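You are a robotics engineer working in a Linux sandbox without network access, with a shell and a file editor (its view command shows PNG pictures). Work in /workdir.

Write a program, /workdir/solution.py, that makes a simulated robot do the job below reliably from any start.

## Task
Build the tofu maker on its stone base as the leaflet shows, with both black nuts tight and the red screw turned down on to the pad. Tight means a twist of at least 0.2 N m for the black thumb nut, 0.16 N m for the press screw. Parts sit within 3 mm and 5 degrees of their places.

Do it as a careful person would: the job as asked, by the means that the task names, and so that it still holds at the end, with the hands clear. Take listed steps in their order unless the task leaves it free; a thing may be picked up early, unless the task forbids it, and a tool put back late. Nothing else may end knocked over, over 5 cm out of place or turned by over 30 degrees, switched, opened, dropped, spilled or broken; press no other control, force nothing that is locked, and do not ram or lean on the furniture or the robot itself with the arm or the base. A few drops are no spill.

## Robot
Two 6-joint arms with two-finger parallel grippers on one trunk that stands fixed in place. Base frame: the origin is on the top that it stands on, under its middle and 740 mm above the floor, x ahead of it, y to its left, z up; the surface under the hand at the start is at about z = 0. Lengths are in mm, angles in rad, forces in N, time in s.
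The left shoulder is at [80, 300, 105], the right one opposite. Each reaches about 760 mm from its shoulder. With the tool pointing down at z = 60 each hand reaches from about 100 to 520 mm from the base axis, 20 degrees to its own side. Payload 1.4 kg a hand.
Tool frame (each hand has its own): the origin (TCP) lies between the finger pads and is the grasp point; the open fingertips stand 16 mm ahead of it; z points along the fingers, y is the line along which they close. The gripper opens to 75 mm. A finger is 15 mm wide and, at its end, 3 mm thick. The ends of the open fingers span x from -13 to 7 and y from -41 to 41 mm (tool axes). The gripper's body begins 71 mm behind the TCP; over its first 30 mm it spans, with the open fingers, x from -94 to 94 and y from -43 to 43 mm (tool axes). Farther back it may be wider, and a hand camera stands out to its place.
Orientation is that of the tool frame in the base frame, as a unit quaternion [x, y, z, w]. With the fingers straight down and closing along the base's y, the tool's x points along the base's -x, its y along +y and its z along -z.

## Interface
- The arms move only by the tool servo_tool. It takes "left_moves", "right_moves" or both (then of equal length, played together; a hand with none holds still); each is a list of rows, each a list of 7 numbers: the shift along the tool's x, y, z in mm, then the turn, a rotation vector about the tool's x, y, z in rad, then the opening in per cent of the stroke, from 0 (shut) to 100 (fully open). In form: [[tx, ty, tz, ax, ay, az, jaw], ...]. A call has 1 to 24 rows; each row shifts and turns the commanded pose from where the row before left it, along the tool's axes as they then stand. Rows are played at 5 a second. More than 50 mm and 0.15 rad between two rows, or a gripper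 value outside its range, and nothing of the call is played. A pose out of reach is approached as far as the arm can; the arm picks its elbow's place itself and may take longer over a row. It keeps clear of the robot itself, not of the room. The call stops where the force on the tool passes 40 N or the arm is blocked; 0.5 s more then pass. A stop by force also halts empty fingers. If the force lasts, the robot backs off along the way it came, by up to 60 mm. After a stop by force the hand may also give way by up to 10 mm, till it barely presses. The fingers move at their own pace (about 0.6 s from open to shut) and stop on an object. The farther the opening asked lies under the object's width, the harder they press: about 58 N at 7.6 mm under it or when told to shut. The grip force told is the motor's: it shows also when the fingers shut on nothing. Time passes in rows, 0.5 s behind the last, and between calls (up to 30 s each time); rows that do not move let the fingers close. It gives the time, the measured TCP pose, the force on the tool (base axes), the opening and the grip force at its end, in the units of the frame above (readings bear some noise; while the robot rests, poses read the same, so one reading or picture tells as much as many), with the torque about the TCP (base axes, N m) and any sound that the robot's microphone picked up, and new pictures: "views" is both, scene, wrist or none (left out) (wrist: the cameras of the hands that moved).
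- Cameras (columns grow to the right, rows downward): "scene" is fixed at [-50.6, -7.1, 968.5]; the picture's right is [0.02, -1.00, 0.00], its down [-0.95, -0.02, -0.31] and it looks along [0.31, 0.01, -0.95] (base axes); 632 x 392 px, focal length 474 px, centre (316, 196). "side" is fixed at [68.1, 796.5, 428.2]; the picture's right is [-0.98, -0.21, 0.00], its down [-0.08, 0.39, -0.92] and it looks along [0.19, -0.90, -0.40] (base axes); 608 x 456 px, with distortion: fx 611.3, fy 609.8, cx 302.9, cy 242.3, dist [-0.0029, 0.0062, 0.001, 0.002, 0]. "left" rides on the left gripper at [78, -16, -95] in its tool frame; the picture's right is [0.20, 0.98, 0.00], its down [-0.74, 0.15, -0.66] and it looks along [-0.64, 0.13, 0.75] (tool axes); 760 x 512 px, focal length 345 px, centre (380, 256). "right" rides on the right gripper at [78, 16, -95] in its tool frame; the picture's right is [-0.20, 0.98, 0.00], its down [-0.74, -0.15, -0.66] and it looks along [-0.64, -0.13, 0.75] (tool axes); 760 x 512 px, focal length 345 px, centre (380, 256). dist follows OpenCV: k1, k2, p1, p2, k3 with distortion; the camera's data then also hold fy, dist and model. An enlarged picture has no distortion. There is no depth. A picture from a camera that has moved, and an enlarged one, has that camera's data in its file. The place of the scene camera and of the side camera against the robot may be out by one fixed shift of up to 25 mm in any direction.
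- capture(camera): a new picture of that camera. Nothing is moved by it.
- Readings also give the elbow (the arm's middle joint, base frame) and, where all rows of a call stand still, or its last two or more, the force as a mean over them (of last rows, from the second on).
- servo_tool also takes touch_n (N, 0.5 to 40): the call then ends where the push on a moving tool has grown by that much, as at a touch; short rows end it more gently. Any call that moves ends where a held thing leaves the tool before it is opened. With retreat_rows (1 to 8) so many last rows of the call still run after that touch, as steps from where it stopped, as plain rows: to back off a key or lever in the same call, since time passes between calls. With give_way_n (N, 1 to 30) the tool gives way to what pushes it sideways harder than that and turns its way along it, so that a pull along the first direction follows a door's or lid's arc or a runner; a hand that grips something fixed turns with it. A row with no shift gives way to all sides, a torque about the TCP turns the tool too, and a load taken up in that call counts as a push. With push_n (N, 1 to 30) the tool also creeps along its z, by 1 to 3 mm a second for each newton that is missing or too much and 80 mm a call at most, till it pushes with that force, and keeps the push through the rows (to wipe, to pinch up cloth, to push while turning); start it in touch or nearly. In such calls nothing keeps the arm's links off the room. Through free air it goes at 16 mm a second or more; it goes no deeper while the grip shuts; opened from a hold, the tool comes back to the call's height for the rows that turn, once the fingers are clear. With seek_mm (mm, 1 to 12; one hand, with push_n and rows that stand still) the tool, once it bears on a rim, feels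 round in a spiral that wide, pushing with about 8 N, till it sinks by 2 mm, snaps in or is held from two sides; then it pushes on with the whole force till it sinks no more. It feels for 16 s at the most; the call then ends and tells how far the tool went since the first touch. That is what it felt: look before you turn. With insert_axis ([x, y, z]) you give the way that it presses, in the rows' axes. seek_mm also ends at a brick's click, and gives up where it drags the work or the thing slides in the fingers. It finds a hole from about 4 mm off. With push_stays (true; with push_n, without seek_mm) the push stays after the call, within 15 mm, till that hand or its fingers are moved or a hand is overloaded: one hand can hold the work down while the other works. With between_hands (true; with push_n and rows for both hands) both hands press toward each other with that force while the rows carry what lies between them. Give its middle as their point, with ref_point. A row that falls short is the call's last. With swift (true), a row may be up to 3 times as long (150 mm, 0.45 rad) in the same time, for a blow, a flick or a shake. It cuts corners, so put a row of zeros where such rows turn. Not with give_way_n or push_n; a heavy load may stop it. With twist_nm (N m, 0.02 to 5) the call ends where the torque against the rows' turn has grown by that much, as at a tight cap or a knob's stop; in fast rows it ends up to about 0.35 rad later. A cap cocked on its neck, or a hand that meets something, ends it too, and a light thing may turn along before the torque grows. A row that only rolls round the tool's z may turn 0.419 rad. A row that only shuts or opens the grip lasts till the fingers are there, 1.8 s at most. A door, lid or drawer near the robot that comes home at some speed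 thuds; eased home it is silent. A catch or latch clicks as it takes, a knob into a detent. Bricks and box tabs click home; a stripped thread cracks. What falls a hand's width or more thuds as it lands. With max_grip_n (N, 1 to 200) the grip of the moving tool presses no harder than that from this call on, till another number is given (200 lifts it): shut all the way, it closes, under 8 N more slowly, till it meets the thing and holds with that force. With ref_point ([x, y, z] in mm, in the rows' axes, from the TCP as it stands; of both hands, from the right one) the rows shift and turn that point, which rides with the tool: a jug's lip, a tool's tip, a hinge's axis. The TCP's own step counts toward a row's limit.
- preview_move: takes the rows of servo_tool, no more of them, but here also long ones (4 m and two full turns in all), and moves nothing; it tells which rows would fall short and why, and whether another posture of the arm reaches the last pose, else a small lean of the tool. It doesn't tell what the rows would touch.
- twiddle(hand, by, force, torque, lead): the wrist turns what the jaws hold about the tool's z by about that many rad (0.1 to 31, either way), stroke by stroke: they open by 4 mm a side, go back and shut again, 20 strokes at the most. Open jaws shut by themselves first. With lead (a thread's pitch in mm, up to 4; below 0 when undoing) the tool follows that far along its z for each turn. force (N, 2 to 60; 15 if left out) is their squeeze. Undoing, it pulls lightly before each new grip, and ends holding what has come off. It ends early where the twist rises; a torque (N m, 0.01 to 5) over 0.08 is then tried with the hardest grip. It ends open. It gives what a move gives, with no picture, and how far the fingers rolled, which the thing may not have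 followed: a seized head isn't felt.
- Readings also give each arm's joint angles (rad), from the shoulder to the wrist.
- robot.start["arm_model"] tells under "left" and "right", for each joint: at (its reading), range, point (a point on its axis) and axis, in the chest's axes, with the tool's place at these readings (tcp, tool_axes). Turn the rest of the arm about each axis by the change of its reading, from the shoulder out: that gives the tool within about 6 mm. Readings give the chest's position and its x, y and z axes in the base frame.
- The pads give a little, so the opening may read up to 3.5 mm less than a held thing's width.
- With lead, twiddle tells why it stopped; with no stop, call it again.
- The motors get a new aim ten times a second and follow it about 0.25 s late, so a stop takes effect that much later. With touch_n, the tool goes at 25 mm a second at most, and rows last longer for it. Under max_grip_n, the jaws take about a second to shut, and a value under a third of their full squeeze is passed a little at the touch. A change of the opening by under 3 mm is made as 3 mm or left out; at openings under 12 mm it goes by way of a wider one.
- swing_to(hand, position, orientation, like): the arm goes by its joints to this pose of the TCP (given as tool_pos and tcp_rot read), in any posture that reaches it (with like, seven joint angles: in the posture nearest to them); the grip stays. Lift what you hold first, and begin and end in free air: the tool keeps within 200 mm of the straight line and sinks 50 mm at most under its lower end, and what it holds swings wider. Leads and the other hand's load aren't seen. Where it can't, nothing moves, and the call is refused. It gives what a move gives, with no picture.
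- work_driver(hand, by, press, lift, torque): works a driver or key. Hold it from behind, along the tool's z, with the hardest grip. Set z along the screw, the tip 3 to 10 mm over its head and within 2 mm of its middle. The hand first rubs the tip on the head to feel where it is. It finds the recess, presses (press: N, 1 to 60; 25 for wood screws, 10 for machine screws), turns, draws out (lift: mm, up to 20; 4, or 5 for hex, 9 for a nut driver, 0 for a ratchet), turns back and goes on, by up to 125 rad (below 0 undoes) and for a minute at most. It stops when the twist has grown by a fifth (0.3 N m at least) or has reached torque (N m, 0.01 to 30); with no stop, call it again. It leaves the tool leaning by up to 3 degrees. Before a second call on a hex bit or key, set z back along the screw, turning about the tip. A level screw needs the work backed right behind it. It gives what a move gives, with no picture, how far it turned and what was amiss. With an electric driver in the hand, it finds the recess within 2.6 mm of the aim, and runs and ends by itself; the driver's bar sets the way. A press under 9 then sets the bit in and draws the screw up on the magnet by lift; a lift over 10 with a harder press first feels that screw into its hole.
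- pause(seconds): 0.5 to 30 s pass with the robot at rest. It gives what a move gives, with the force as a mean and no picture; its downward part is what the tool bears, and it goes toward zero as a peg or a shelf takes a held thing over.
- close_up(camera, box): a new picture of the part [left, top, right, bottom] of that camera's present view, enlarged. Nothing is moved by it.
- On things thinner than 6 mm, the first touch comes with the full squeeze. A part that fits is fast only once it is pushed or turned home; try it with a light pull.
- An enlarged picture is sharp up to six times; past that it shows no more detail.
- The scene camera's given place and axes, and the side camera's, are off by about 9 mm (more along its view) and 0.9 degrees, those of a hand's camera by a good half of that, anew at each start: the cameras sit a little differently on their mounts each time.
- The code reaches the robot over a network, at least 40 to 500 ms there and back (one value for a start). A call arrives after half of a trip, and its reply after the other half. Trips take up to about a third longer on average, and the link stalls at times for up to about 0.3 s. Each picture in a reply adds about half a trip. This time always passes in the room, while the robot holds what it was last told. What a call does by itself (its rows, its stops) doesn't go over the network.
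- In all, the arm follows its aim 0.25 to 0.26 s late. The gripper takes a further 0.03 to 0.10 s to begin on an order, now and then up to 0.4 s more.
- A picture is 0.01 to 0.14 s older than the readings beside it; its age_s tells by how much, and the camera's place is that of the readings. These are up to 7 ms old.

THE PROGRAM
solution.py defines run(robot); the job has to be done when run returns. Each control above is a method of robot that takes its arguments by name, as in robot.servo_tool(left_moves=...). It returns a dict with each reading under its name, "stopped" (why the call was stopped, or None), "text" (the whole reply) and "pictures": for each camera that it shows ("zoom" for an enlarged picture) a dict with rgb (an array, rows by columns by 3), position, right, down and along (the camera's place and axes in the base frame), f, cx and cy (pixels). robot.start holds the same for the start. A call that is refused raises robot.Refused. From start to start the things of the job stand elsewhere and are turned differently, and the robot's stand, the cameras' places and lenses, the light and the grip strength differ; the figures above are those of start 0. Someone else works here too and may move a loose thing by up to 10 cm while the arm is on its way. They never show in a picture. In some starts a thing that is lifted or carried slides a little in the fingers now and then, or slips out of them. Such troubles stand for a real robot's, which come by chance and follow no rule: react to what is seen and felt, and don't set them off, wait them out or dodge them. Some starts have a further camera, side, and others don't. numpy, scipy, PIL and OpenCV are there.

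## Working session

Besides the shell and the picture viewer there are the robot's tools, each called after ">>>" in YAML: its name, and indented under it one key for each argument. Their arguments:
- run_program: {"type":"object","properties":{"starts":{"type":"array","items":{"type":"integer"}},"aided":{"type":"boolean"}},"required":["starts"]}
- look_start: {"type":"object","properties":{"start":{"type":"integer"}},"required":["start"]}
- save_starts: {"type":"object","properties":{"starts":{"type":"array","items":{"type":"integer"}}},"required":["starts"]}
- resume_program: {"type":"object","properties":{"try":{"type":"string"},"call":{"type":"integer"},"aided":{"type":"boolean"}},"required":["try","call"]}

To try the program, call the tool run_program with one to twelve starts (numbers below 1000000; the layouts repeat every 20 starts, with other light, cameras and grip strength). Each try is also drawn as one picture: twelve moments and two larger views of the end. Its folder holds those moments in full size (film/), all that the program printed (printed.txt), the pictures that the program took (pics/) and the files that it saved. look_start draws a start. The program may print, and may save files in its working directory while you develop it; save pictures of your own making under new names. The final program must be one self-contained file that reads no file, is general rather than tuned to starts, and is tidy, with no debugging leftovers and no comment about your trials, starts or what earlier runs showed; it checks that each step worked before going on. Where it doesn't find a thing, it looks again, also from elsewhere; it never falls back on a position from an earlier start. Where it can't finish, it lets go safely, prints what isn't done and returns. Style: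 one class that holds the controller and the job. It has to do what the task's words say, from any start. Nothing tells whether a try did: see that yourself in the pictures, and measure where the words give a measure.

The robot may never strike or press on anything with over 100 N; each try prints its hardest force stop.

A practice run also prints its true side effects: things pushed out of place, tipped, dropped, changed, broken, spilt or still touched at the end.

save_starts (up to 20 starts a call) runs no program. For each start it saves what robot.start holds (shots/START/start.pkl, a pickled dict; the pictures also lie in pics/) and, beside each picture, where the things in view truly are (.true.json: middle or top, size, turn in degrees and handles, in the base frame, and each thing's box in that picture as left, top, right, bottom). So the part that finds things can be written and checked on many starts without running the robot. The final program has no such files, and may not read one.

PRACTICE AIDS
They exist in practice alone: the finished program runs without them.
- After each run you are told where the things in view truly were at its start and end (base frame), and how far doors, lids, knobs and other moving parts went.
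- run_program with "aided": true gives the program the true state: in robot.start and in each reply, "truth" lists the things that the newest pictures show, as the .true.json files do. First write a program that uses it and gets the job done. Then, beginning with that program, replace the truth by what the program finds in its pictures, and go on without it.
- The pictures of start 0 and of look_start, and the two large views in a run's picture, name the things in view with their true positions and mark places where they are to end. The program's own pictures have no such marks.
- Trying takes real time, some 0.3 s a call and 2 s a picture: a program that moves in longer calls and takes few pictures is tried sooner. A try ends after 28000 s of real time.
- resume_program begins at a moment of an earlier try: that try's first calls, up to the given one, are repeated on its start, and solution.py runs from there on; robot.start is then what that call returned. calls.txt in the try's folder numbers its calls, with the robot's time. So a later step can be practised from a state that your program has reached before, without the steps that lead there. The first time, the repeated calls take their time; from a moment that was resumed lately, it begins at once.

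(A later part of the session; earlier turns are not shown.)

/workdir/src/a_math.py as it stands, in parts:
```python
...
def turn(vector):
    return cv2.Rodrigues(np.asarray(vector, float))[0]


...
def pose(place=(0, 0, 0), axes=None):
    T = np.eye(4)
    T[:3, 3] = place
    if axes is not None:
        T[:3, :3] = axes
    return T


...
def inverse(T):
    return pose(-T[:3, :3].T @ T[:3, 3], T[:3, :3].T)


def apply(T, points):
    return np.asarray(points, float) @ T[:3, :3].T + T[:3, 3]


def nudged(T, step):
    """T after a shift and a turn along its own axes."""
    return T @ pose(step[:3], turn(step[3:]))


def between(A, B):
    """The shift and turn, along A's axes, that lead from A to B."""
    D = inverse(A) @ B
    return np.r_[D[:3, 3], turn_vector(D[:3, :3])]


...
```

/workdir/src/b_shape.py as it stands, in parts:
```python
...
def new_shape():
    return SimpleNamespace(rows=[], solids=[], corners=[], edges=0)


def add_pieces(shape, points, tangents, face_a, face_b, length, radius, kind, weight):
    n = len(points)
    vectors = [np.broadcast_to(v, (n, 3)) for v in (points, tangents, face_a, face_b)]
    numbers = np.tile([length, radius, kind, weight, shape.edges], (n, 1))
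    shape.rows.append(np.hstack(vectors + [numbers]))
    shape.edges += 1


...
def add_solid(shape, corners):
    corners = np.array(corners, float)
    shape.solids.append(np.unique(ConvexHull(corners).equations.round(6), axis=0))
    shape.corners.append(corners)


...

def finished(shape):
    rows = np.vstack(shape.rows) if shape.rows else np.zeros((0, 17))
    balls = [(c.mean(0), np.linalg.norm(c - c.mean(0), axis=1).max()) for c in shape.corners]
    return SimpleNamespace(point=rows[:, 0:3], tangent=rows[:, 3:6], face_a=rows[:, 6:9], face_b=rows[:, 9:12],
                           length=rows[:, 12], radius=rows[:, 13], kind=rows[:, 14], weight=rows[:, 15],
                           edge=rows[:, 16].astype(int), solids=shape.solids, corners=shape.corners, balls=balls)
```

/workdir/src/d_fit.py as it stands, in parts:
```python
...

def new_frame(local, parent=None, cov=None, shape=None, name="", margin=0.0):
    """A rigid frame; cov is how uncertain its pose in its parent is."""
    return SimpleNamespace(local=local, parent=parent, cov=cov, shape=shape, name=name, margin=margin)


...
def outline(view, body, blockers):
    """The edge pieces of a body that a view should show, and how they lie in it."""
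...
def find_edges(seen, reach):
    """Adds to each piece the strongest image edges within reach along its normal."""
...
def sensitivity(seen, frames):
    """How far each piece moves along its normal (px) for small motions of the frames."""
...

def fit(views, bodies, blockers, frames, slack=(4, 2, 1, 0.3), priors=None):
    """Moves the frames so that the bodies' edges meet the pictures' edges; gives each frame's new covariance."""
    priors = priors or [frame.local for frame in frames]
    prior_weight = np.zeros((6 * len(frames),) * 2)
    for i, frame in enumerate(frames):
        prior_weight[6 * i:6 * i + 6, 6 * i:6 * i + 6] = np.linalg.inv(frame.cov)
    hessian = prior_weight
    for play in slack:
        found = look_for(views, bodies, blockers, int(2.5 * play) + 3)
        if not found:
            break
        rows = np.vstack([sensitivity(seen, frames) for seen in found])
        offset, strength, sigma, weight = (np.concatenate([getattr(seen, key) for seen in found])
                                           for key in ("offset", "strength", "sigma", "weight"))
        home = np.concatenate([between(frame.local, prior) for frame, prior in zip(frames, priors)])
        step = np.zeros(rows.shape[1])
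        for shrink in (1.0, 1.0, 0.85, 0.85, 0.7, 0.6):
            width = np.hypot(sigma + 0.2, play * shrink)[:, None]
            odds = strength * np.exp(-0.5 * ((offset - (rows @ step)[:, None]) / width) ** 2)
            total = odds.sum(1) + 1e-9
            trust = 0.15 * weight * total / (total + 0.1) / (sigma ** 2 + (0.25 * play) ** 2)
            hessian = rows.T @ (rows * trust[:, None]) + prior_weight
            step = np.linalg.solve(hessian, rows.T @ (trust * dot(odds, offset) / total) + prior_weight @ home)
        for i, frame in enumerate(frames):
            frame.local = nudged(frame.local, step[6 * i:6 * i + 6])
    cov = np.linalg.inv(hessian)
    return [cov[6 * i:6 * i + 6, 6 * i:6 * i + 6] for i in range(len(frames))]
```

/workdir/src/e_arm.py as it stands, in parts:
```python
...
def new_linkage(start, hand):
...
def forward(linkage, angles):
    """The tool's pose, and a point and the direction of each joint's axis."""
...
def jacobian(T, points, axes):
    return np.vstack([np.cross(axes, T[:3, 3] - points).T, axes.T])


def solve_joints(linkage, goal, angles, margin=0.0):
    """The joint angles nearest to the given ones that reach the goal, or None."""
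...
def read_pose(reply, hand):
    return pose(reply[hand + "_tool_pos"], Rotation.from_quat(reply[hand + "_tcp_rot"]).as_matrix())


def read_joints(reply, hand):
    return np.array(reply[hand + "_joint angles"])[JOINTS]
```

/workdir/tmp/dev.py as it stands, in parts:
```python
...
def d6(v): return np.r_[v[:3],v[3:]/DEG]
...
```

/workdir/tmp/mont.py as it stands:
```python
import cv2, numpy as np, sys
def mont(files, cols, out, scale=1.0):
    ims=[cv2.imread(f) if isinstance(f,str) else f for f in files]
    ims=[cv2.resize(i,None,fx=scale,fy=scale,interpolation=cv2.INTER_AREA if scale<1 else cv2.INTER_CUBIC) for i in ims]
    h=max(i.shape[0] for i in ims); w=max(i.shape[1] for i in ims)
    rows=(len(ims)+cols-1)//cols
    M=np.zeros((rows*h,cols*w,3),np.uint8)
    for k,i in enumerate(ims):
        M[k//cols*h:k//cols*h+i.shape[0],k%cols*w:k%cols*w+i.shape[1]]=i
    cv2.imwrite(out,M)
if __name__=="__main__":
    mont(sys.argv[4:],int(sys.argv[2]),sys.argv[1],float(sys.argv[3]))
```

View /workdir/tmp/a.png

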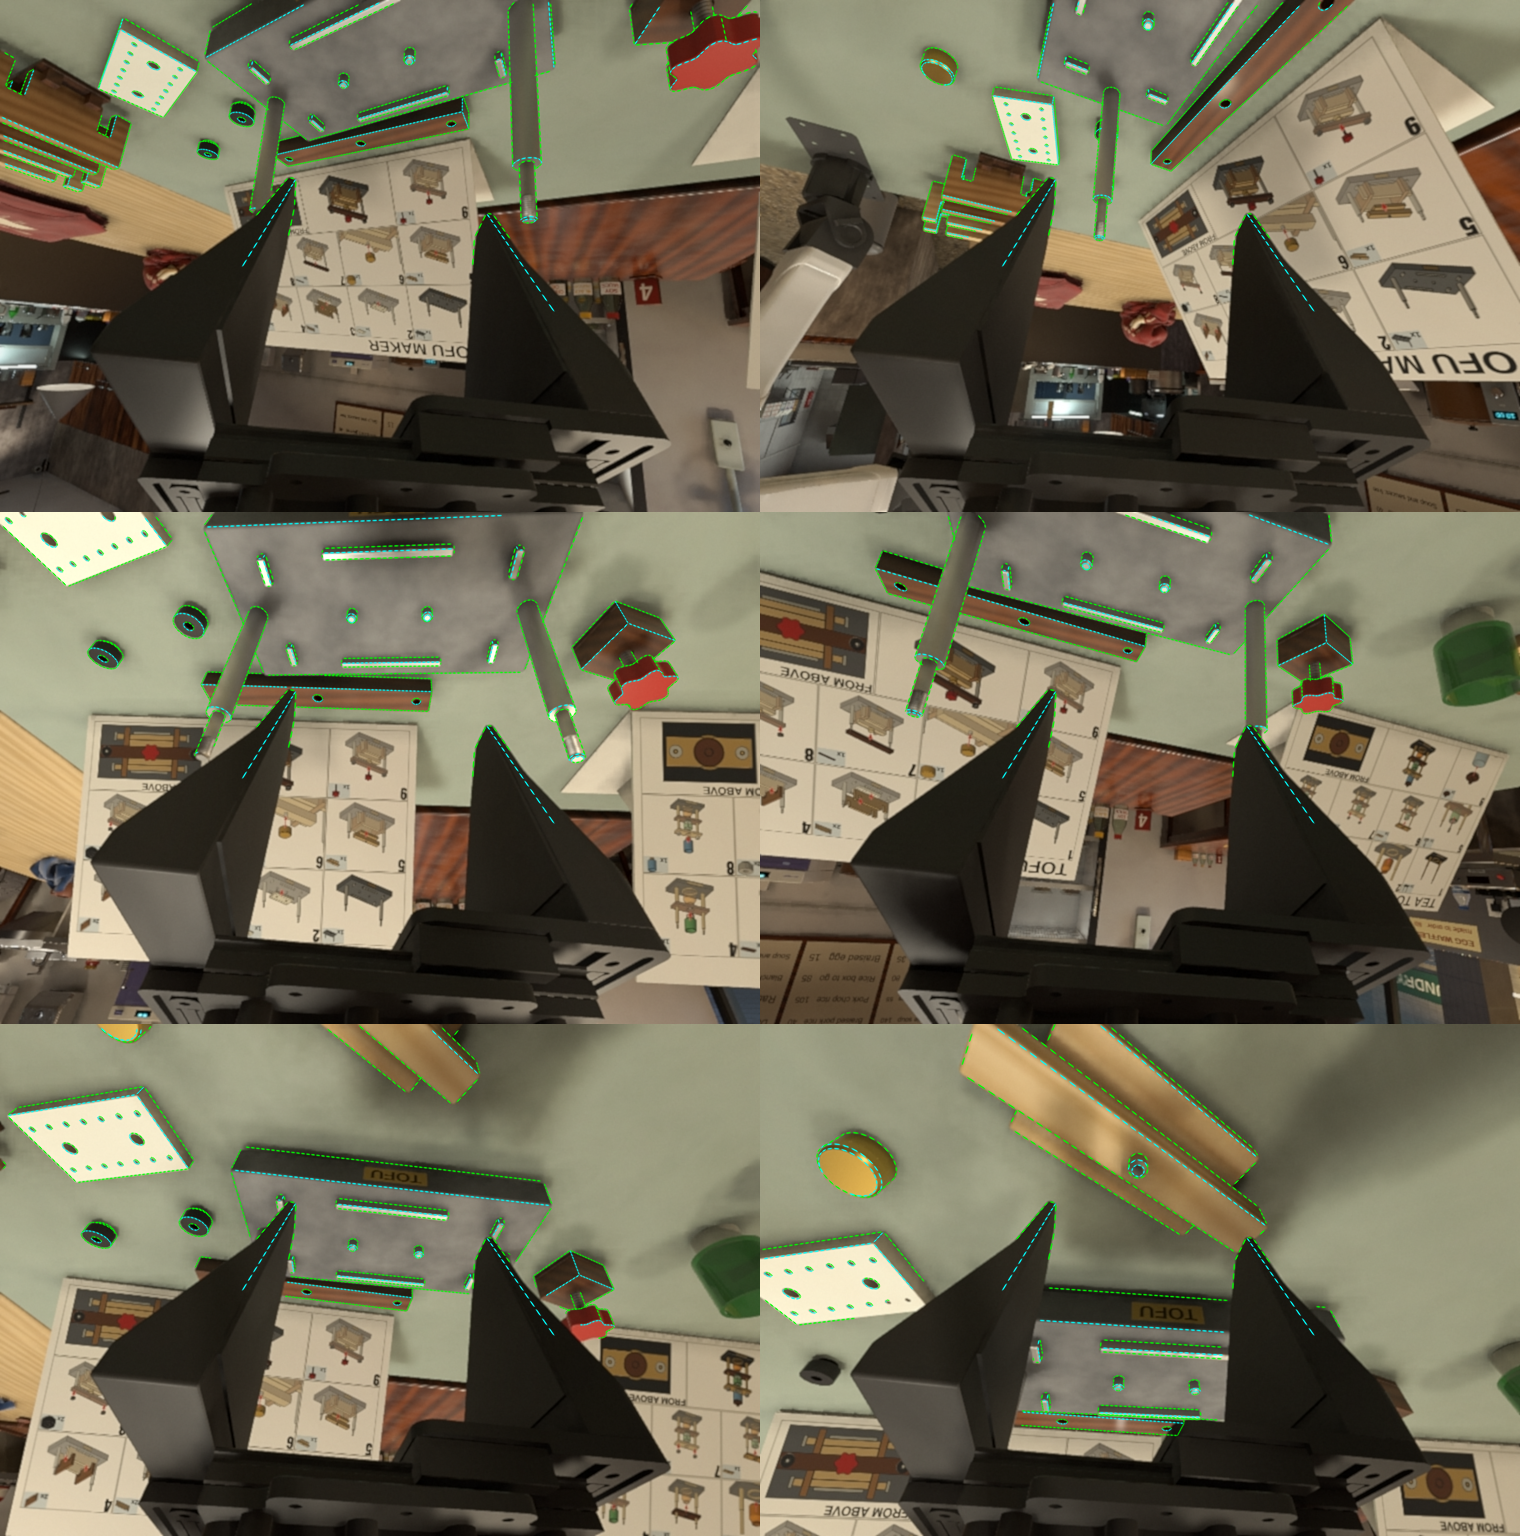

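```bash
cd /workdir/tmp && cat > err1.py <<'EOF'
from dev import *
for run in ('008_start1','008_start13'):
    L=pickle.load(open(f'/workdir/runs/{run}/log.pkl','rb')); S=L[0][1]
    out,M=pickle.load(open(f'{run}.pkl','rb'))
    K=new_linkage(S,'left')
    A=[];B=[];qs=[]
    goes=[e[1] for e in L if e[0]=='go']
    E=[e for e in L if e[0]=='left']
    # directions of last motion
    dirs=[];prev=read_joints(S,'left');state=np.zeros(6)
    for e in L:
        if e[0]=='go':
            q=read_joints(e[1],'left'); state=np.clip(state+(q-prev)/0.002,-1,1); prev=q
        if e[0]=='left': dirs.append(state.copy())
    fk=[]
    for (T,Tt,q,sp,cov),d in zip(out,dirs):
        F,p,a=forward(K,q); J=jacobian(F,p,a); fk.append(d6(gap(F,T)))
        # gravity torque proxies
        cog=F[:3,3]-F[:3,2]*90
        tq=[np.cross(cog-p[i],-Z)@a[i]/300 for i in range(6)]
        tool=np.block([[T[:3,:3],np.zeros((3,3))],[np.zeros((3,3)),T[:3,:3]]])
        wr=np.eye(6); wr[:3,3:]=np.cross(np.eye(3),T[:3,3]-[338,140,0]).T
        A.append(np.hstack([J,J*d,J*tq,tool,wr])); B.append(gap(T,Tt))
    print('fk vs read',np.mean(fk,0),np.std(fk,0))
    A=np.array(A);B=np.array(B);w=np.array([1/.3]*3+[1/(.08*DEG)]*3)
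    pri=np.r_[[2*DEG]*6,[.3*DEG]*6,[.5*DEG]*6,[.5]*3,[.3*DEG]*3,[.5,.5,.2],[.02*DEG,.02*DEG,.4*DEG]]
    for name,sel in (('off',np.r_[0:6,24:30]),('off+tool',np.r_[0:6,18:30]),('off+bl+tool',np.r_[0:12,18:30]),('all',np.r_[0:30])):
        a=(A[:,:,sel]*w[None,:,None]).reshape(-1,len(sel));b=(B*w).ravel()
        x=np.linalg.solve(a.T@a+np.diag(1/pri[sel]**2),a.T@b); r=B-A[:,:,sel]@x
        full=np.zeros(30);full[sel]=x
        print(name,'rms',d6(r.std(0)),'max',d6(np.abs(r).max(0)))
        print('   off',full[:6]/DEG,'bl',full[6:12]/DEG,'sag',full[12:18]/DEG,'tool',d6(full[18:24]),'world',d6(full[24:]))
EOF
python3 err1.py
```

```text
fk vs read [ 0.01  0.01 -0.15  0.01 -0.    0.  ] [0.2  0.23 0.21 0.06 0.07 0.06]
off rms [0.62 0.63 0.47 0.13 0.1  0.14] max [1.67 1.54 1.38 0.62 0.34 0.33]
   off [ 0.27 -0.03 -0.13 -0.2   0.31 -1.12] bl [0. 0. 0. 0. 0. 0.] sag [0. 0. 0. 0. 0. 0.] tool [0. 0. 0. 0. 0. 0.] world [ 0.05 -0.14 -0.    0.27 -0.3   0.34]
off+tool rms [0.49 0.49 0.44 0.13 0.09 0.15] max [1.46 1.38 1.26 0.51 0.29 0.34]
   off [ 0.4  -0.18  0.74 -0.89  0.3  -1.09] bl [0. 0. 0. 0. 0. 0.] sag [0. 0. 0. 0. 0. 0.] tool [-1.92 -0.05 -3.32 -0.13 -0.07  0.04] world [-0.54  0.15 -0.55  0.17 -0.24  0.45]
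off+bl+tool rms [0.43 0.33 0.45 0.12 0.09 0.12] max [1.21 1.17 1.35 0.52 0.28 0.27]
   off [ 0.37 -0.16  0.75 -0.88  0.27 -1.13] bl [-0.11  0.01  0.01 -0.02 -0.07 -0.01] sag [0. 0. 0. 0. 0. 0.] tool [-1.78 -0.09 -3.36 -0.1  -0.09  0.05] world [-0.41  0.06 -0.41  0.16 -0.25  0.49]
all rms [0.38 0.32 0.44 0.13 0.09 0.12] max [1.13 1.2  1.24 0.55 0.28 0.26]
   off [ 0.37 -0.3   1.37 -0.98  0.22 -1.2 ] bl [-0.11  0.    0.01 -0.02 -0.05 -0.01] sag [ 0.    0.05 -0.6   0.6   1.54  0.13] tool [-1.39 -0.   -3.4  -0.12 -0.03  0.02] world [-0.01 -0.18 -0.18  0.16 -0.24  0.54]
fk vs read [-0.03  0.07  0.13  0.    0.    0.01] [0.23 0.21 0.25 0.06 0.07 0.07]
off rms [0.65 0.57 0.41 0.1  0.1  0.12] max [1.42 1.41 1.25 0.29 0.27 0.44]
   off [ 0.93 -0.05 -0.51 -0.66  0.75 -3.7 ] bl [0. 0. 0. 0. 0. 0.] sag [0. 0. 0. 0. 0. 0.] tool [0. 0. 0. 0. 0. 0.] world [-2.4   1.18 -0.4   0.16 -0.19  0.59]
off+tool rms [0.49 0.49 0.38 0.09 0.1  0.12] max [1.13 1.27 1.14 0.25 0.3  0.44]
   off [ 1.01 -0.14  0.12 -1.16  0.73 -3.61] bl [0. 0. 0. 0. 0. 0.] sag [0. 0. 0. 0. 0. 0.] tool [-1.64 -0.14 -2.32 -0.1  -0.1   0.11] world [-3.1   1.55 -0.69  0.09 -0.13  0.68]
off+bl+tool rms [0.39 0.33 0.38 0.08 0.08 0.09] max [0.91 1.31 1.09 0.25 0.25 0.35]
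   off [ 0.97 -0.12  0.12 -1.14  0.69 -3.66] bl [-0.12 -0.   -0.   -0.03 -0.09 -0.02] sag [0. 0. 0. 0. 0. 0.] tool [-1.5  -0.16 -2.33 -0.07 -0.13  0.13] world [-2.93  1.44 -0.55  0.08 -0.14  0.73]
all rms [0.33 0.34 0.38 0.09 0.08 0.09] max [0.88 1.34 1.14 0.24 0.24 0.35]
   off [ 0.98 -0.36  0.73 -1.25  0.65 -3.74] bl [-0.11 -0.   -0.   -0.02 -0.08 -0.02] sag [ 0.    0.16 -0.49  0.87  0.63  0.  ] tool [-1.24 -0.01 -2.38 -0.1  -0.11  0.09] world [-2.48  1.16 -0.13  0.08 -0.13  0.77]
```

```bash
cd /workdir/tmp && cat > fr0.py <<'EOF'
from dev import *
import re
for run in ('008_start1','008_start13'):
    L=pickle.load(open(f'/workdir/runs/{run}/log.pkl','rb')); S=L[0][1]
    K=new_linkage(S,'left')
    goes=[e[1] for e in L if e[0]=='go']
    lines=[l for l in open(f'/workdir/runs/{run}/printed.txt') if ' cmd ' in l]
    prev=read_joints(S,'left');pc=prev;n=0
    for g,l in zip(goes,lines):
        if 'left' not in l: continue
        e=np.array(re.findall(r'err \[([^\]]*)\]',l)[0].split(),float)
        T=read_pose(g,'left'); C=pose(T[:3,3]-e[:3],turn(-e[3:]*DEG)@T[:3,:3])
        q=solve_joints(K,T,read_joints(g,'left')); qc=solve_joints(K,C,q)
        n+=1
        if 6<n<16 or 44<n<(100 if run[-1]=='1' else 70): print(n,'dcmd',np.round((qc-pc)/DEG,2),'dq',np.round((q-prev)/DEG,2),'lag',np.round((qc-q)/DEG,2),np.round(g['left_wrist_force'],0))
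        prev=q;pc=qc
EOF
python3 fr0.py | sed 's/  */ /g'
```

```text
7 dcmd [ -0.68 6.44 -6.77 6.02 -3.87 -16.61] dq [ -0.31 6.36 -6.92 6.01 -3.93 -16.37] lag [-0.17 0.44 -0.55 0.42 -0.47 -0.35] [-3. 0. -2.]
8 dcmd [ -5.94 5.99 -7.51 5.26 -17.52 -25.93] dq [ -5.64 5.75 -7.31 4.98 -17.41 -25.57] lag [-0.47 0.68 -0.76 0.7 -0.58 -0.72] [-1. -1. -1.]
9 dcmd [ 29.87 5.13 -9.12 -0.06 54.71 122.16] dq [ 29.26 5.12 -9. -0.07 53.75 120.95] lag [ 0.14 0.69 -0.88 0.71 0.38 0.49] [-2. 2. -4.]
10 dcmd [ -4.77 -15.84 21.11 -15.11 -4.41 -20.69] dq [ -4.16 -15.13 20.26 -14.12 -3.65 -19.53] lag [-0.47 -0.01 -0.03 -0.28 -0.39 -0.67] [ 0. -2. 2.]
11 dcmd [-15.13 23.59 -22.28 13.93 -34.96 -90.67] dq [-15.41 22.41 -20.82 12.93 -34.85 -91.25] lag [-0.2 1.17 -1.49 0.72 -0.49 -0.09] [-4. 0. -3.]
12 dcmd [ -6.71 -19.77 14.54 -7.77 0.97 25.35] dq [ -6.36 -18.41 12.7 -6.68 0.03 25. ] lag [-0.55 -0.19 0.35 -0.37 0.45 0.26] [4. 0. 4.]
13 dcmd [ -9.78 0.95 2.74 4.51 -2.18 -16.47] dq [-10. 0.51 2.51 3.75 -1.29 -15.8 ] lag [-0.33 0.25 0.58 0.39 -0.44 -0.4 ] [-2. -2. -1.]
14 dcmd [11.86 6.44 -9.97 -0.05 -4.34 0.58] dq [11.28 6.17 -8.76 0.53 -4.16 -0.08] lag [ 0.24 0.52 -0.62 -0.19 -0.62 0.26] [-3. 2. -4.]
15 dcmd [ 5.48 -24.76 15.22 4.61 15.56 32.9 ] dq [ 5.54 -24.19 14.32 3.93 14.48 32.7 ] lag [ 0.19 -0.05 0.28 0.49 0.46 0.46] [2. 2. 3.]
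45 dcmd [ -5.15 5.05 -3.82 0.02 -13.03 -33.91] dq [ -4.41 3.91 -2.23 -0.66 -12.13 -33.08] lag [-0.2 0.37 -0.87 0.52 -0.13 -0.05] [-3. 2. -3.]
46 dcmd [-2.06 -0.28 0.03 6.35 5.38 48.02] dq [-1.92 0.04 -0.42 6.61 4.81 47.97] lag [-0.34 0.05 -0.43 0.27 0.44 -0. ] [-2. 3. -2.]
47 dcmd [ -4.99 6.23 2.76 -5.99 -9.54 -24.74] dq [ -4.95 5.93 1.77 -5.18 -8.51 -24.36] lag [-0.38 0.35 0.56 -0.53 -0.59 -0.38] [-0. -0. 0.]
48 dcmd [ 12.21 -11.05 7.88 -7.19 17.21 10.63] dq [ 11.59 -10.54 8.3 -7.7 16.15 9.95] lag [ 0.24 -0.16 0.13 -0.03 0.47 0.3 ] [ 1. -1. 2.]
49 dcmd [ -5.17 5.2 -3.93 -0.02 -13.05 -33.92] dq [ -4.3 4.72 -3.33 -0.13 -11.79 -32.97] lag [-0.63 0.33 -0.47 0.09 -0.79 -0.65] [-2. 2. -2.]
50 dcmd [-2.06 -0.32 0.06 6.35 5.38 48.03] dq [-2.36 0.1 -0.07 6.16 4.3 47.13] lag [-0.32 -0.08 -0.34 0.28 0.29 0.25] [-0. 1. -1.]
51 dcmd [ -4.99 6.83 -0.01 -3.82 -9.53 -24.74] dq [ -4.88 6.25 -0.18 -3.24 -8.52 -24.07] lag [-0.43 0.5 -0.16 -0.3 -0.73 -0.43] [-2. 2. -1.]
52 dcmd [ 12.21 -11.27 8.14 -7.22 17.2 10.64] dq [ 11.16 -10.6 7.66 -7.33 15.85 9.77] lag [ 0.62 -0.17 0.32 -0.18 0.62 0.44] [ 2. -2. 0.]
53 dcmd [ -5.16 5.29 -4.03 -0.01 -13.04 -33.92] dq [ -4.04 4.55 -3.1 -0.43 -11.74 -32.85] lag [-0.5 0.56 -0.61 0.24 -0.67 -0.63] [-2. 1. -2.]
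54 dcmd [-2.06 -0.33 0.07 6.36 5.37 48.02] dq [-1.89 0.36 -0.37 6.35 4.73 47.59] lag [-0.67 -0.13 -0.17 0.25 -0.04 -0.2 ] [-1. 2. -3.]
55 dcmd [-12.46 5.31 -17.67 11.54 -6.32 -32.31] dq [-12.49 4.49 -16.68 10.97 -5.81 -31.8 ] lag [-0.64 0.69 -1.15 0.82 -0.54 -0.72] [-4. 2. -4.]
56 dcmd [ -9.48 14.11 -14.31 -0.27 -0.66 -9.46] dq [-10.02 13.57 -13.51 -0.14 -0.82 -9.87] lag [-0.1 1.23 -1.96 0.69 -0.39 -0.31] [-5. 1. -3.]
57 dcmd [-0.32 -0.23 0.27 -0.06 -0.03 -0.32] dq [-0.19 0.04 -0.42 -0.02 0.22 -0.21] lag [-0.22 0.96 -1.27 0.65 -0.64 -0.41] [-3. 1. -1.]
58 dcmd [-0.32 -0.23 0.26 -0.05 -0.03 -0.32] dq [-0.22 -0. -0.12 -0.05 -0.06 -0.22] lag [-0.32 0.73 -0.89 0.65 -0.6 -0.51] [-2. -0. -1.]
59 dcmd [-0.32 -0.22 0.25 -0.04 -0.02 -0.31] dq [-0.34 -0.02 -0. 0.06 0.07 -0.34] lag [-0.29 0.53 -0.64 0.55 -0.69 -0.48] [-2. -0. -1.]
60 dcmd [ 0.32 0.22 -0.25 0.04 0.02 0.31] dq [ 0.1 -0. -0.02 0.03 0. -0.01] lag [-0.08 0.75 -0.87 0.57 -0.68 -0.15] [-2. 2. -2.]
61 dcmd [ 0.32 0.22 -0.25 0.05 0.03 0.32] dq [-0.11 0.12 -0.51 0.23 -0.05 -0. ] lag [ 0.36 0.85 -0.61 0.38 -0.6 0.17] [-2. 0. -1.]
62 dcmd [ 0.32 0.23 -0.26 0.05 0.02 0.32] dq [ 0.23 0.22 -0.2 0.08 -0.05 0.01] lag [ 0.44 0.86 -0.68 0.36 -0.53 0.48] [-2. 2. -2.]
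63 dcmd [ 0.31 0.23 -0.27 0.05 0.03 0.32] dq [ 0.34 0.39 -0.13 0.01 0.01 0.34] lag [ 0.42 0.71 -0.82 0.4 -0.51 0.45] [-3. 3. -2.]
64 dcmd [ 0.31 0.23 -0.27 0.05 0.02 0.31] dq [ 0.24 0.04 -0.2 -0.08 0.04 0.23] lag [ 0.49 0.9 -0.88 0.52 -0.53 0.52] [-2. 1. -1.]
65 dcmd [ 0.31 0.24 -0.28 0.05 0.03 0.31] dq [ 0.48 0.22 -0.36 0.11 -0.06 0.48] lag [ 0.32 0.92 -0.8 0.47 -0.45 0.35] [-2. 2. -1.]
66 dcmd [-0.31 -0.23 0.26 -0.05 -0.03 -0.31] dq [-0.07 0.12 -0.04 0.07 0.04 0.04] lag [ 0.07 0.56 -0.49 0.35 -0.51 -0. ] [-1. 1. -2.]
67 dcmd [-0.31 -0.24 0.27 -0.05 -0.03 -0.32] dq [-0.15 0.05 -0.1 0.05 -0.01 -0.03] lag [-0.09 0.27 -0.12 0.25 -0.53 -0.29] [-1. 0. -1.]
68 dcmd [-0.31 -0.23 0.26 -0.05 -0.02 -0.31] dq [-0.24 -0.03 0.06 -0.04 -0.02 -0.24] lag [-0.16 0.07 0.09 0.24 -0.54 -0.36] [ 1. -1. 1.]
69 dcmd [-0.18 0.37 -0.43 0.04 -0.01 -0.19] dq [-0.21 0.14 -0.15 0.1 -0.08 -0.2 ] lag [-0.14 0.3 -0.18 0.18 -0.47 -0.34] [-2. -1. -1.]
70 dcmd [-0.18 0.38 -0.44 0.05 -0.01 -0.18] dq [-0.25 -0.02 0.04 0.02 0.08 -0.26] lag [-0.07 0.7 -0.66 0.21 -0.56 -0.26] [-4. 2. -3.]
71 dcmd [-0.18 0.38 -0.44 0.05 -0.01 -0.18] dq [-0.03 0.36 -0.32 -0.04 -0. -0.03] lag [-0.22 0.72 -0.78 0.3 -0.57 -0.42] [-3. 1. -1.]
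72 dcmd [ 0.18 -0.38 0.44 -0.05 0.01 0.18] dq [-0. 0. -0.02 0.02 -0. -0. ] lag [-0.04 0.34 -0.32 0.23 -0.56 -0.24] [-1. 1. -1.]
73 dcmd [ 0.18 -0.38 0.43 -0.05 0.01 0.18] dq [ 0.24 -0.09 0.07 -0.07 0.07 0.12] lag [-0.1 0.06 0.04 0.26 -0.62 -0.18] [ 4. -2. 4.]
74 dcmd [ 0.19 -0.38 0.44 -0.05 0.02 0.19] dq [-0.02 0.07 0.22 0.06 -0.08 -0.12] lag [ 0.11 -0.4 0.26 0.14 -0.53 0.13] [ 2. -2. 2.]
75 dcmd [ 0.19 -0.38 0.43 -0.04 0.02 0.18] dq [ 0. -0.32 0.57 -0.06 -0.12 -0.1 ] lag [ 0.29 -0.45 0.12 0.16 -0.39 0.41] [ 2. -2. 1.]
76 dcmd [ 0.19 -0.38 0.43 -0.04 0.01 0.19] dq [ 0.03 -0.36 0.41 -0.05 0.01 0.15] lag [ 0.45 -0.48 0.14 0.16 -0.38 0.45] [ 3. -2. 2.]
77 dcmd [ 0.19 -0.37 0.41 -0.03 0.02 0.2 ] dq [ 0.37 -0.54 0.42 0.1 0.18 0.36] lag [ 0.27 -0.3 0.13 0.03 -0.55 0.29] [ 3. -1. 1.]
78 dcmd [-0.19 0.37 -0.42 0.03 -0.02 -0.2 ] dq [-0.06 -0.04 0.07 -0.09 -0.1 -0.06] lag [ 0.14 0.11 -0.36 0.16 -0.47 0.16] [ 1. -0. -0.]
79 dcmd [-0.19 0.37 -0.42 0.04 -0.01 -0.19] dq [-0.09 0.01 -0.01 -0. -0.01 -0.09] lag [ 0.05 0.47 -0.77 0.2 -0.47 0.06] [-1. 1. -2.]
80 dcmd [-0.19 0.38 -0.43 0.04 -0.01 -0.18] dq [-0.12 0.07 -0.35 0.02 0.02 0.1 ] lag [-0.02 0.78 -0.85 0.22 -0.5 -0.22] [-2. 1. -1.]
81 dcmd [-0. 0.03 -0.49 0.46 -0. 0. ] dq [ 0.05 0.06 -0.61 0.29 0.02 -0.07] lag [-0.07 0.76 -0.74 0.39 -0.52 -0.15] [-3. 2. -2.]
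82 dcmd [ 0. 0.03 -0.49 0.46 0.01 0. ] dq [-0.09 -0.01 -0.55 0.31 0.02 0.01] lag [ 0.03 0.8 -0.68 0.53 -0.53 -0.15] [-4. 2. -2.]
83 dcmd [-0. 0.04 -0.5 0.46 -0. -0. ] dq [ 0.04 -0.05 0. 0.15 -0.05 0.05] lag [-0.01 0.9 -1.18 0.84 -0.48 -0.2 ] [-2. 1. -3.]
84 dcmd [ 0. -0.04 0.5 -0.46 0. 0. ] dq [-0.05 0.01 -0.02 -0. -0. -0.05] lag [ 0.04 0.85 -0.66 0.38 -0.47 -0.15] [-2. 1. -1.]
85 dcmd [-0. -0.04 0.5 -0.46 -0. -0. ] dq [ 0.03 0.02 -0. -0.02 0. 0.03] lag [ 0. 0.79 -0.17 -0.06 -0.48 -0.19] [-1. -1. 1.]
86 dcmd [-0. -0.03 0.49 -0.46 -0.01 -0.01] dq [ 0.07 0.07 0.37 -0.27 0.05 0.07] lag [-0.06 0.69 -0.04 -0.24 -0.53 -0.26] [ 1. -0. 2.]
87 dcmd [ 0. -0.03 0.49 -0.46 0. 0. ] dq [-0.03 -0.02 0.41 -0.39 -0. -0.03] lag [-0.04 0.68 0.04 -0.31 -0.53 -0.24] [ 0. -1. 2.]
88 dcmd [ 0. -0.02 0.48 -0.45 0.01 0.01] dq [ 0.03 -0. 0.32 -0.32 -0. -0.09] lag [-0.06 0.66 0.2 -0.45 -0.52 -0.14] [ 1. -1. 2.]
89 dcmd [ 0. -0.02 0.48 -0.46 0. 0. ] dq [-0.04 -0.04 0.58 -0.7 -0.04 0.07] lag [-0.02 0.68 0.09 -0.21 -0.48 -0.21] [ 1. -1. 1.]
90 dcmd [ 0. 0.02 -0.48 0.46 0. 0. ] dq [-0.04 -0. -0.02 0.02 -0. -0.04] lag [ 0.02 0.71 -0.37 0.23 -0.47 -0.17] [-1. 2. -1.]
91 dcmd [-0. 0.03 -0.48 0.46 -0.01 -0.01] dq [-0.02 0.09 -0.12 0.18 0.04 -0.01] lag [ 0.03 0.64 -0.73 0.51 -0.52 -0.16] [-2. 1. -3.]
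92 dcmd [ 0. 0.03 -0.49 0.46 0.01 0.01] dq [-0.09 -0.06 -0.2 0.2 -0.11 -0.08] lag [ 0.12 0.73 -1.02 0.77 -0.41 -0.07] [-1. 1. -2.]
7 dcmd [ -0.68 6.46 -6.79 6.03 -3.87 -16.61] dq [ -0.17 6.31 -6.63 5.98 -4.06 -16.78] lag [-0.09 0.63 -0.8 0.39 -0.17 0.02] [-3. -1. -2.]
8 dcmd [ -5.95 6.01 -7.54 5.29 -17.52 -25.95] dq [ -5.74 6.23 -7.8 5.49 -17.13 -25.72] lag [-0.3 0.41 -0.53 0.19 -0.56 -0.22] [-4. 2. -4.]
9 dcmd [ 29.92 5.1 -9.09 -0.1 54.72 122.22] dq [ 29.25 4.93 -9.08 -0.35 53.48 121.55] lag [ 0.37 0.58 -0.55 0.44 0.68 0.45] [-2. 3. -4.]
10 dcmd [ -4.77 -15.84 21.12 -15.12 -4.41 -20.69] dq [ -4.05 -14.74 19.82 -14.07 -3.47 -19.67] lag [-0.35 -0.52 0.76 -0.61 -0.27 -0.58] [ 2. -2. 3.]
11 dcmd [-15.16 23.6 -22.32 13.96 -34.97 -90.7 ] dq [-15.17 22.43 -21.05 13.17 -34.78 -90.9 ] lag [-0.34 0.65 -0.51 0.17 -0.46 -0.38] [-6. 1. -4.]
12 dcmd [ -6.71 -19.77 14.56 -7.79 0.98 25.36] dq [ -6.89 -18.73 13.42 -7.07 -0.06 24.49] lag [-0.16 -0.39 0.63 -0.54 0.57 0.49] [ 2. -1. 2.]
13 dcmd [ -9.79 0.95 2.74 4.52 -2.19 -16.49] dq [ -9.95 0.43 2.54 4.04 -1.55 -15.92] lag [-0. 0.13 0.83 -0.06 -0.06 -0.08] [-1. -1. -0.]
14 dcmd [11.85 6.44 -9.97 -0.05 -4.35 0.59] dq [11.67 6.34 -8.79 0.17 -4.03 0.59] lag [ 0.18 0.23 -0.36 -0.28 -0.38 -0.08] [-2. 2. -4.]
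15 dcmd [ 5.48 -24.76 15.22 4.6 15.56 32.89] dq [ 5.54 -24.71 14.74 3.64 15.05 32.7 ] lag [0.12 0.18 0.12 0.68 0.13 0.12] [2. 1. 3.]
45 dcmd [ -5.17 5.05 -3.82 0.02 -13.04 -33.93] dq [ -4.55 4.36 -2.54 -0.52 -12.32 -33.27] lag [-0.16 0.37 -0.51 0.07 -0.23 -0.37] [-3. 1. -3.]
46 dcmd [-2.06 -0.28 0.03 6.34 5.37 48.02] dq [-1.99 0.15 -0.33 6.39 4.74 47.43] lag [-0.22 -0.06 -0.16 0.03 0.39 0.22] [-0. -1. 0.]
47 dcmd [ -4.99 6.22 2.77 -5.98 -9.53 -24.73] dq [ -5.11 5.73 1.93 -5.4 -8.87 -24.08] lag [-0.1 0.43 0.67 -0.55 -0.27 -0.44] [-0. -1. 2.]
48 dcmd [ 12.22 -11.04 7.87 -7.19 17.21 10.64] dq [ 11.72 -10.2 7.88 -7.26 16.42 10.12] lag [ 0.39 -0.41 0.67 -0.48 0.51 0.08] [2. 0. 2.]
49 dcmd [ -5.17 5.2 -3.93 -0.01 -13.04 -33.92] dq [ -4.55 4.52 -2.95 -0.56 -12.19 -33.2 ] lag [-0.23 0.27 -0.31 0.06 -0.34 -0.64] [-3. 2. -2.]
50 dcmd [-2.05 -0.31 0.06 6.35 5.37 48.02] dq [-2.17 0.14 -0.06 6.2 4.63 47.05] lag [-0.11 -0.19 -0.19 0.21 0.4 0.33] [-1. -0. -2.]
51 dcmd [ -4.99 6.82 0. -3.81 -9.53 -24.74] dq [ -4.81 6.2 -0.05 -3.2 -8.57 -24. ] lag [-0.3 0.42 -0.14 -0.4 -0.56 -0.41] [-1. 0. -1.]
52 dcmd [ 12.21 -11.27 8.14 -7.22 17.2 10.64] dq [ 11.34 -10.45 7.22 -7.04 15.98 9.75] lag [ 0.57 -0.39 0.78 -0.59 0.66 0.48] [ 3. -1. 1.]
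53 dcmd [ -5.17 5.29 -4.03 0. -13.04 -33.93] dq [ -4.45 4.7 -2.83 -0.7 -11.91 -33.21] lag [-0.15 0.2 -0.42 0.11 -0.48 -0.23] [-1. -1. -0.]
54 dcmd [-2.05 -0.34 0.08 6.35 5.37 48.03] dq [-1.81 -0.09 0.02 6.19 4.61 47.62] lag [-0.39 -0.05 -0.37 0.26 0.28 0.18] [-2. 2. -3.]
55 dcmd [-12.46 5.32 -17.68 11.54 -6.32 -32.32] dq [-12.66 4.88 -17.58 11.46 -5.75 -31.62] lag [-0.2 0.4 -0.47 0.34 -0.28 -0.52] [-2. 2. -3.]
56 dcmd [ -9.48 14.11 -14.3 -0.29 -0.66 -9.47] dq [ -9.49 13.76 -14.2 0.14 -0.59 -9.48] lag [-0.19 0.75 -0.57 -0.08 -0.36 -0.51] [-4. 2. -3.]
57 dcmd [-0.32 -0.22 0.25 -0.04 -0.03 -0.32] dq [-0.36 -0.09 0.04 -0.07 0.03 -0.36] lag [-0.15 0.61 -0.36 -0.05 -0.42 -0.46] [-1. 0. -1.]
58 dcmd [-0.32 -0.23 0.26 -0.04 -0.02 -0.32] dq [-0.37 -0.03 0.02 -0. -0.03 -0.37] lag [-0.09 0.42 -0.12 -0.09 -0.41 -0.41] [ 1. -2. 1.]
59 dcmd [-0.32 -0.22 0.25 -0.04 -0.02 -0.32] dq [-0.27 0.01 0.01 -0.03 -0.02 -0.27] lag [-0.14 0.18 0.13 -0.1 -0.41 -0.46] [-0. -0. -0.]
60 dcmd [ 0.32 0.22 -0.25 0.04 0.03 0.32] dq [ 0.07 -0. 0. 0. 0.01 0.07] lag [ 0.11 0.41 -0.13 -0.06 -0.39 -0.21] [-1. 0. -0.]
61 dcmd [ 0.32 0.23 -0.25 0.04 0.02 0.32] dq [ 0.17 -0.01 0.03 -0.01 0.01 0.17] lag [ 0.25 0.64 -0.41 -0. -0.38 -0.07] [-1. 0. -1.]
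62 dcmd [ 0.32 0.22 -0.25 0.04 0.03 0.32] dq [ 0.04 0.12 -0.12 0.11 -0.05 0.05] lag [ 0.53 0.75 -0.54 -0.07 -0.3 0.21] [-2. 2. -2.]
63 dcmd [ 0.31 0.23 -0.27 0.05 0.02 0.31] dq [ 0.37 0.21 -0.19 0. 0.03 0.37] lag [ 0.48 0.77 -0.61 -0.02 -0.31 0.15] [-3. 1. -0.]
64 dcmd [ 0.31 0.23 -0.27 0.05 0.02 0.31] dq [ 0.28 0.25 -0.14 -0.09 0.02 0.28] lag [ 0.51 0.75 -0.74 0.12 -0.31 0.18] [-2. 2. -2.]
65 dcmd [ 0.31 0.24 -0.28 0.05 0.02 0.3 ] dq [ 0.32 0.3 -0.56 0.12 -0.01 0.32] lag [ 0.49 0.69 -0.46 0.06 -0.28 0.16] [-2. 3. -2.]
66 dcmd [-0.31 -0.24 0.27 -0.05 -0.02 -0.31] dq [-0.14 -0.15 0.15 -0.15 -0.05 -0.03] lag [ 0.32 0.61 -0.33 0.15 -0.25 -0.12] [ 2. -0. 1.]
67 dcmd [-0.31 -0.23 0.26 -0.04 -0.02 -0.31] dq [-0.07 0.09 -0.08 0.05 0.09 -0.08] lag [ 0.08 0.29 0.01 0.06 -0.36 -0.35] [-1. -0. 0.]
68 dcmd [-0.31 -0.23 0.26 -0.05 -0.02 -0.31] dq [-0.1 -0.02 0.02 -0.01 -0.01 -0.1 ] lag [-0.14 0.08 0.26 0.02 -0.38 -0.57] [-0. -1. -0.]
69 dcmd [-0.19 0.38 -0.44 0.05 -0.02 -0.19] dq [-0.21 0.14 -0.15 0.1 -0.08 -0.2 ] lag [-0.12 0.32 -0.03 -0.03 -0.32 -0.55] [-1. -1. 0.]
```

```bash
cd /workdir
python3 - <<'EOF'
import re
p='/workdir/src/d_fit.py'; s=open(p).read()
s=s.replace('''def new_frame(local, parent=None, cov=None, shape=None, name="", margin=0.0):
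    """A rigid frame; cov is how uncertain its pose in its parent is."""
    return SimpleNamespace(local=local, parent=parent, cov=cov, shape=shape, name=name, margin=margin)
''','''def new_frame(local, parent=None, shape=None, margin=0.0):
    """A rigid frame; its shape hides what lies within the margin (mm) round it."""
    return SimpleNamespace(local=local, parent=parent, shape=shape, margin=margin)
''')
i=s.index('def fit(')
s=s[:i]+'''def fit(views, bodies, blockers, frames, prior, widest=30.0, homes=None):
    """Moves the frames so that the bodies' edges meet the pictures' edges; gives their new covariance."""
    homes = homes or [frame.local for frame in frames]
    hessian = prior_weight = np.linalg.inv(prior)
    play = None
    while play is None or play > 0.3:
        found = [seen for seen in (outline(view, body, blockers) for view in views for body in bodies) if len(seen.index)]
        if not found:
            break
        rows = np.vstack([sensitivity(seen, frames) for seen in found])
        leeway = 1 + 2 * np.sqrt(dot(rows @ prior, rows))
        play = min(widest, np.percentile(leeway, 95)) if play is None else play * (0.7 if play > 3 else 0.5)
        for seen in found:
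            find_edges(seen, int(2.5 * play) + 3)
        offset, strength, sigma, weight = (np.concatenate([getattr(seen, key) for seen in found])
                                           for key in ("offset", "strength", "sigma", "weight"))
        home = np.concatenate([between(frame.local, start) for frame, start in zip(frames, homes)])
        step, leeway = np.zeros(rows.shape[1]), np.minimum(leeway, play)
        for shrink in (1.0, 1.0, 0.85, 0.85, 0.7, 0.6):
            width = np.hypot(sigma + 0.2, leeway * shrink)[:, None]
            odds = strength * np.exp(-0.5 * ((offset - (rows @ step)[:, None]) / width) ** 2)
            total = odds.sum(1) + 1e-9
            trust = 0.15 * weight * total / (total + 0.1) / (sigma ** 2 + (0.25 * leeway) ** 2)
            hessian = rows.T @ (rows * trust[:, None]) + prior_weight
            step = np.linalg.solve(hessian, rows.T @ (trust * dot(odds, offset) / total) + prior_weight @ home)
        for i, frame in enumerate(frames):
            frame.local = nudged(frame.local, step[6 * i:6 * i + 6])
    return np.linalg.inv(hessian)
'''
open(p,'w').write(s)

p='/workdir/src/b_shape.py'; s=open(p).read()
s=s.replace('''    return SimpleNamespace(rows=[], solids=[], corners=[], edges=0)''','''    return SimpleNamespace(rows=[], solids=[], skins=[])''')
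s=s.replace('''    numbers = np.tile([length, radius, kind, weight, shape.edges], (n, 1))
    shape.rows.append(np.hstack(vectors + [numbers]))
    shape.edges += 1
''','''    shape.rows.append(np.hstack(vectors + [np.tile([length, radius, kind, weight], (n, 1))]))
''')
s=s.replace('''    corners = np.array(corners, float)
    shape.solids.append(np.unique(ConvexHull(corners).equations.round(6), axis=0))
    shape.corners.append(corners)
''','''    """A convex solid: its planes, and points all along its edges."""
    corners = np.array(corners, float)
    hull = ConvexHull(corners)
    planes = hull.equations.round(6)
    skin = [corners[hull.vertices]]
    for face, neighbours in enumerate(hull.neighbors):
        for k, other in enumerate(neighbours):
            if face < other and planes[face, :3] @ planes[other, :3] < 0.9999:
                a, b = corners[np.delete(hull.simplices[face], k)]
                skin.append(np.linspace(a, b, int(np.linalg.norm(b - a) / 7) + 2)[1:-1])
    shape.solids.append(np.unique(planes, axis=0))
    shape.skins.append(np.vstack(skin))
''')
i=s.index('def finished(')
s=s[:i]+'''def ball_round(points):
    centre = (points.min(0) + points.max(0)) / 2
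    return centre, np.linalg.norm(points - centre, axis=1).max()


def finished(shape):
    rows = np.vstack(shape.rows) if shape.rows else np.zeros((0, 16))
    skin = np.vstack(shape.skins)
    return SimpleNamespace(point=rows[:, 0:3], tangent=rows[:, 3:6], face_a=rows[:, 6:9], face_b=rows[:, 9:12],
                           length=rows[:, 12], radius=rows[:, 13], kind=rows[:, 14], weight=rows[:, 15],
                           solids=shape.solids, balls=[ball_round(s) for s in shape.skins],
                           skin=skin, ball=ball_round(skin))


def distance_to(shape, points, limit):
    """How near the points (in the shape's frame) come to its solids, up to the limit."""
    for planes, (centre, size) in zip(shape.solids, shape.balls):
        near = points[dot(points - centre, points - centre) < (size + max(limit, 0)) ** 2]
        if len(near):
            limit = min(limit, (near @ planes[:, :3].T + planes[:, 3]).max(1).min())
    return limit


def distance_between(a, pose_a, b, pose_b, limit):
    """The gap between two shapes, up to the limit; below 0 where they overlap."""
    T = inverse(pose_a) @ pose_b
    if np.linalg.norm(apply(T, b.ball[0]) - a.ball[0]) > a.ball[1] + b.ball[1] + max(limit, 0):
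        return limit
    return distance_to(b, apply(inverse(T), a.skin), distance_to(a, apply(T, b.skin), limit))
'''
open(p,'w').write(s)
EOF
python3 tmp/mont.py tmp/a.png 2 1.2 shots/1/pics/000_scene.png shots/13/pics/000_scene.png shots/5/pics/000_side.png shots/0/pics/000_side.png; python3 - <<'EOF'
import json,glob
for k in range(20):
    seen={}
    for f in glob.glob(f'/workdir/shots/{k}/pics/*.true.json'):
        for t in json.load(open(f))['things']:
            if not any(w in t['name'] for w in('wall','plate','pad','nut','screw','beam','board','rack','maker base','glass','flask')): seen[t['name']]=(t['centre'],t['size'],t['yaw'])
    print(k,seen)
EOF
```

```text
0 {}
1 {}
2 {}
3 {}
4 {}
5 {}
6 {}
7 {'tofu maker leaflet': ([595.0, -125.0, 133.0], [420.0, 193.0, 265.0], -89.0)}
8 {}
9 {}
10 {'tofu maker leaflet': ([600.0, -58.0, 133.0], [420.0, 193.0, 265.0], -86.0)}
11 {}
12 {}
13 {}
14 {}
15 {}
16 {}
17 {}
18 {}
19 {'tofu maker leaflet': ([477.0, -15.0, 133.0], [420.0, 193.0, 265.0], 178.0)}
```

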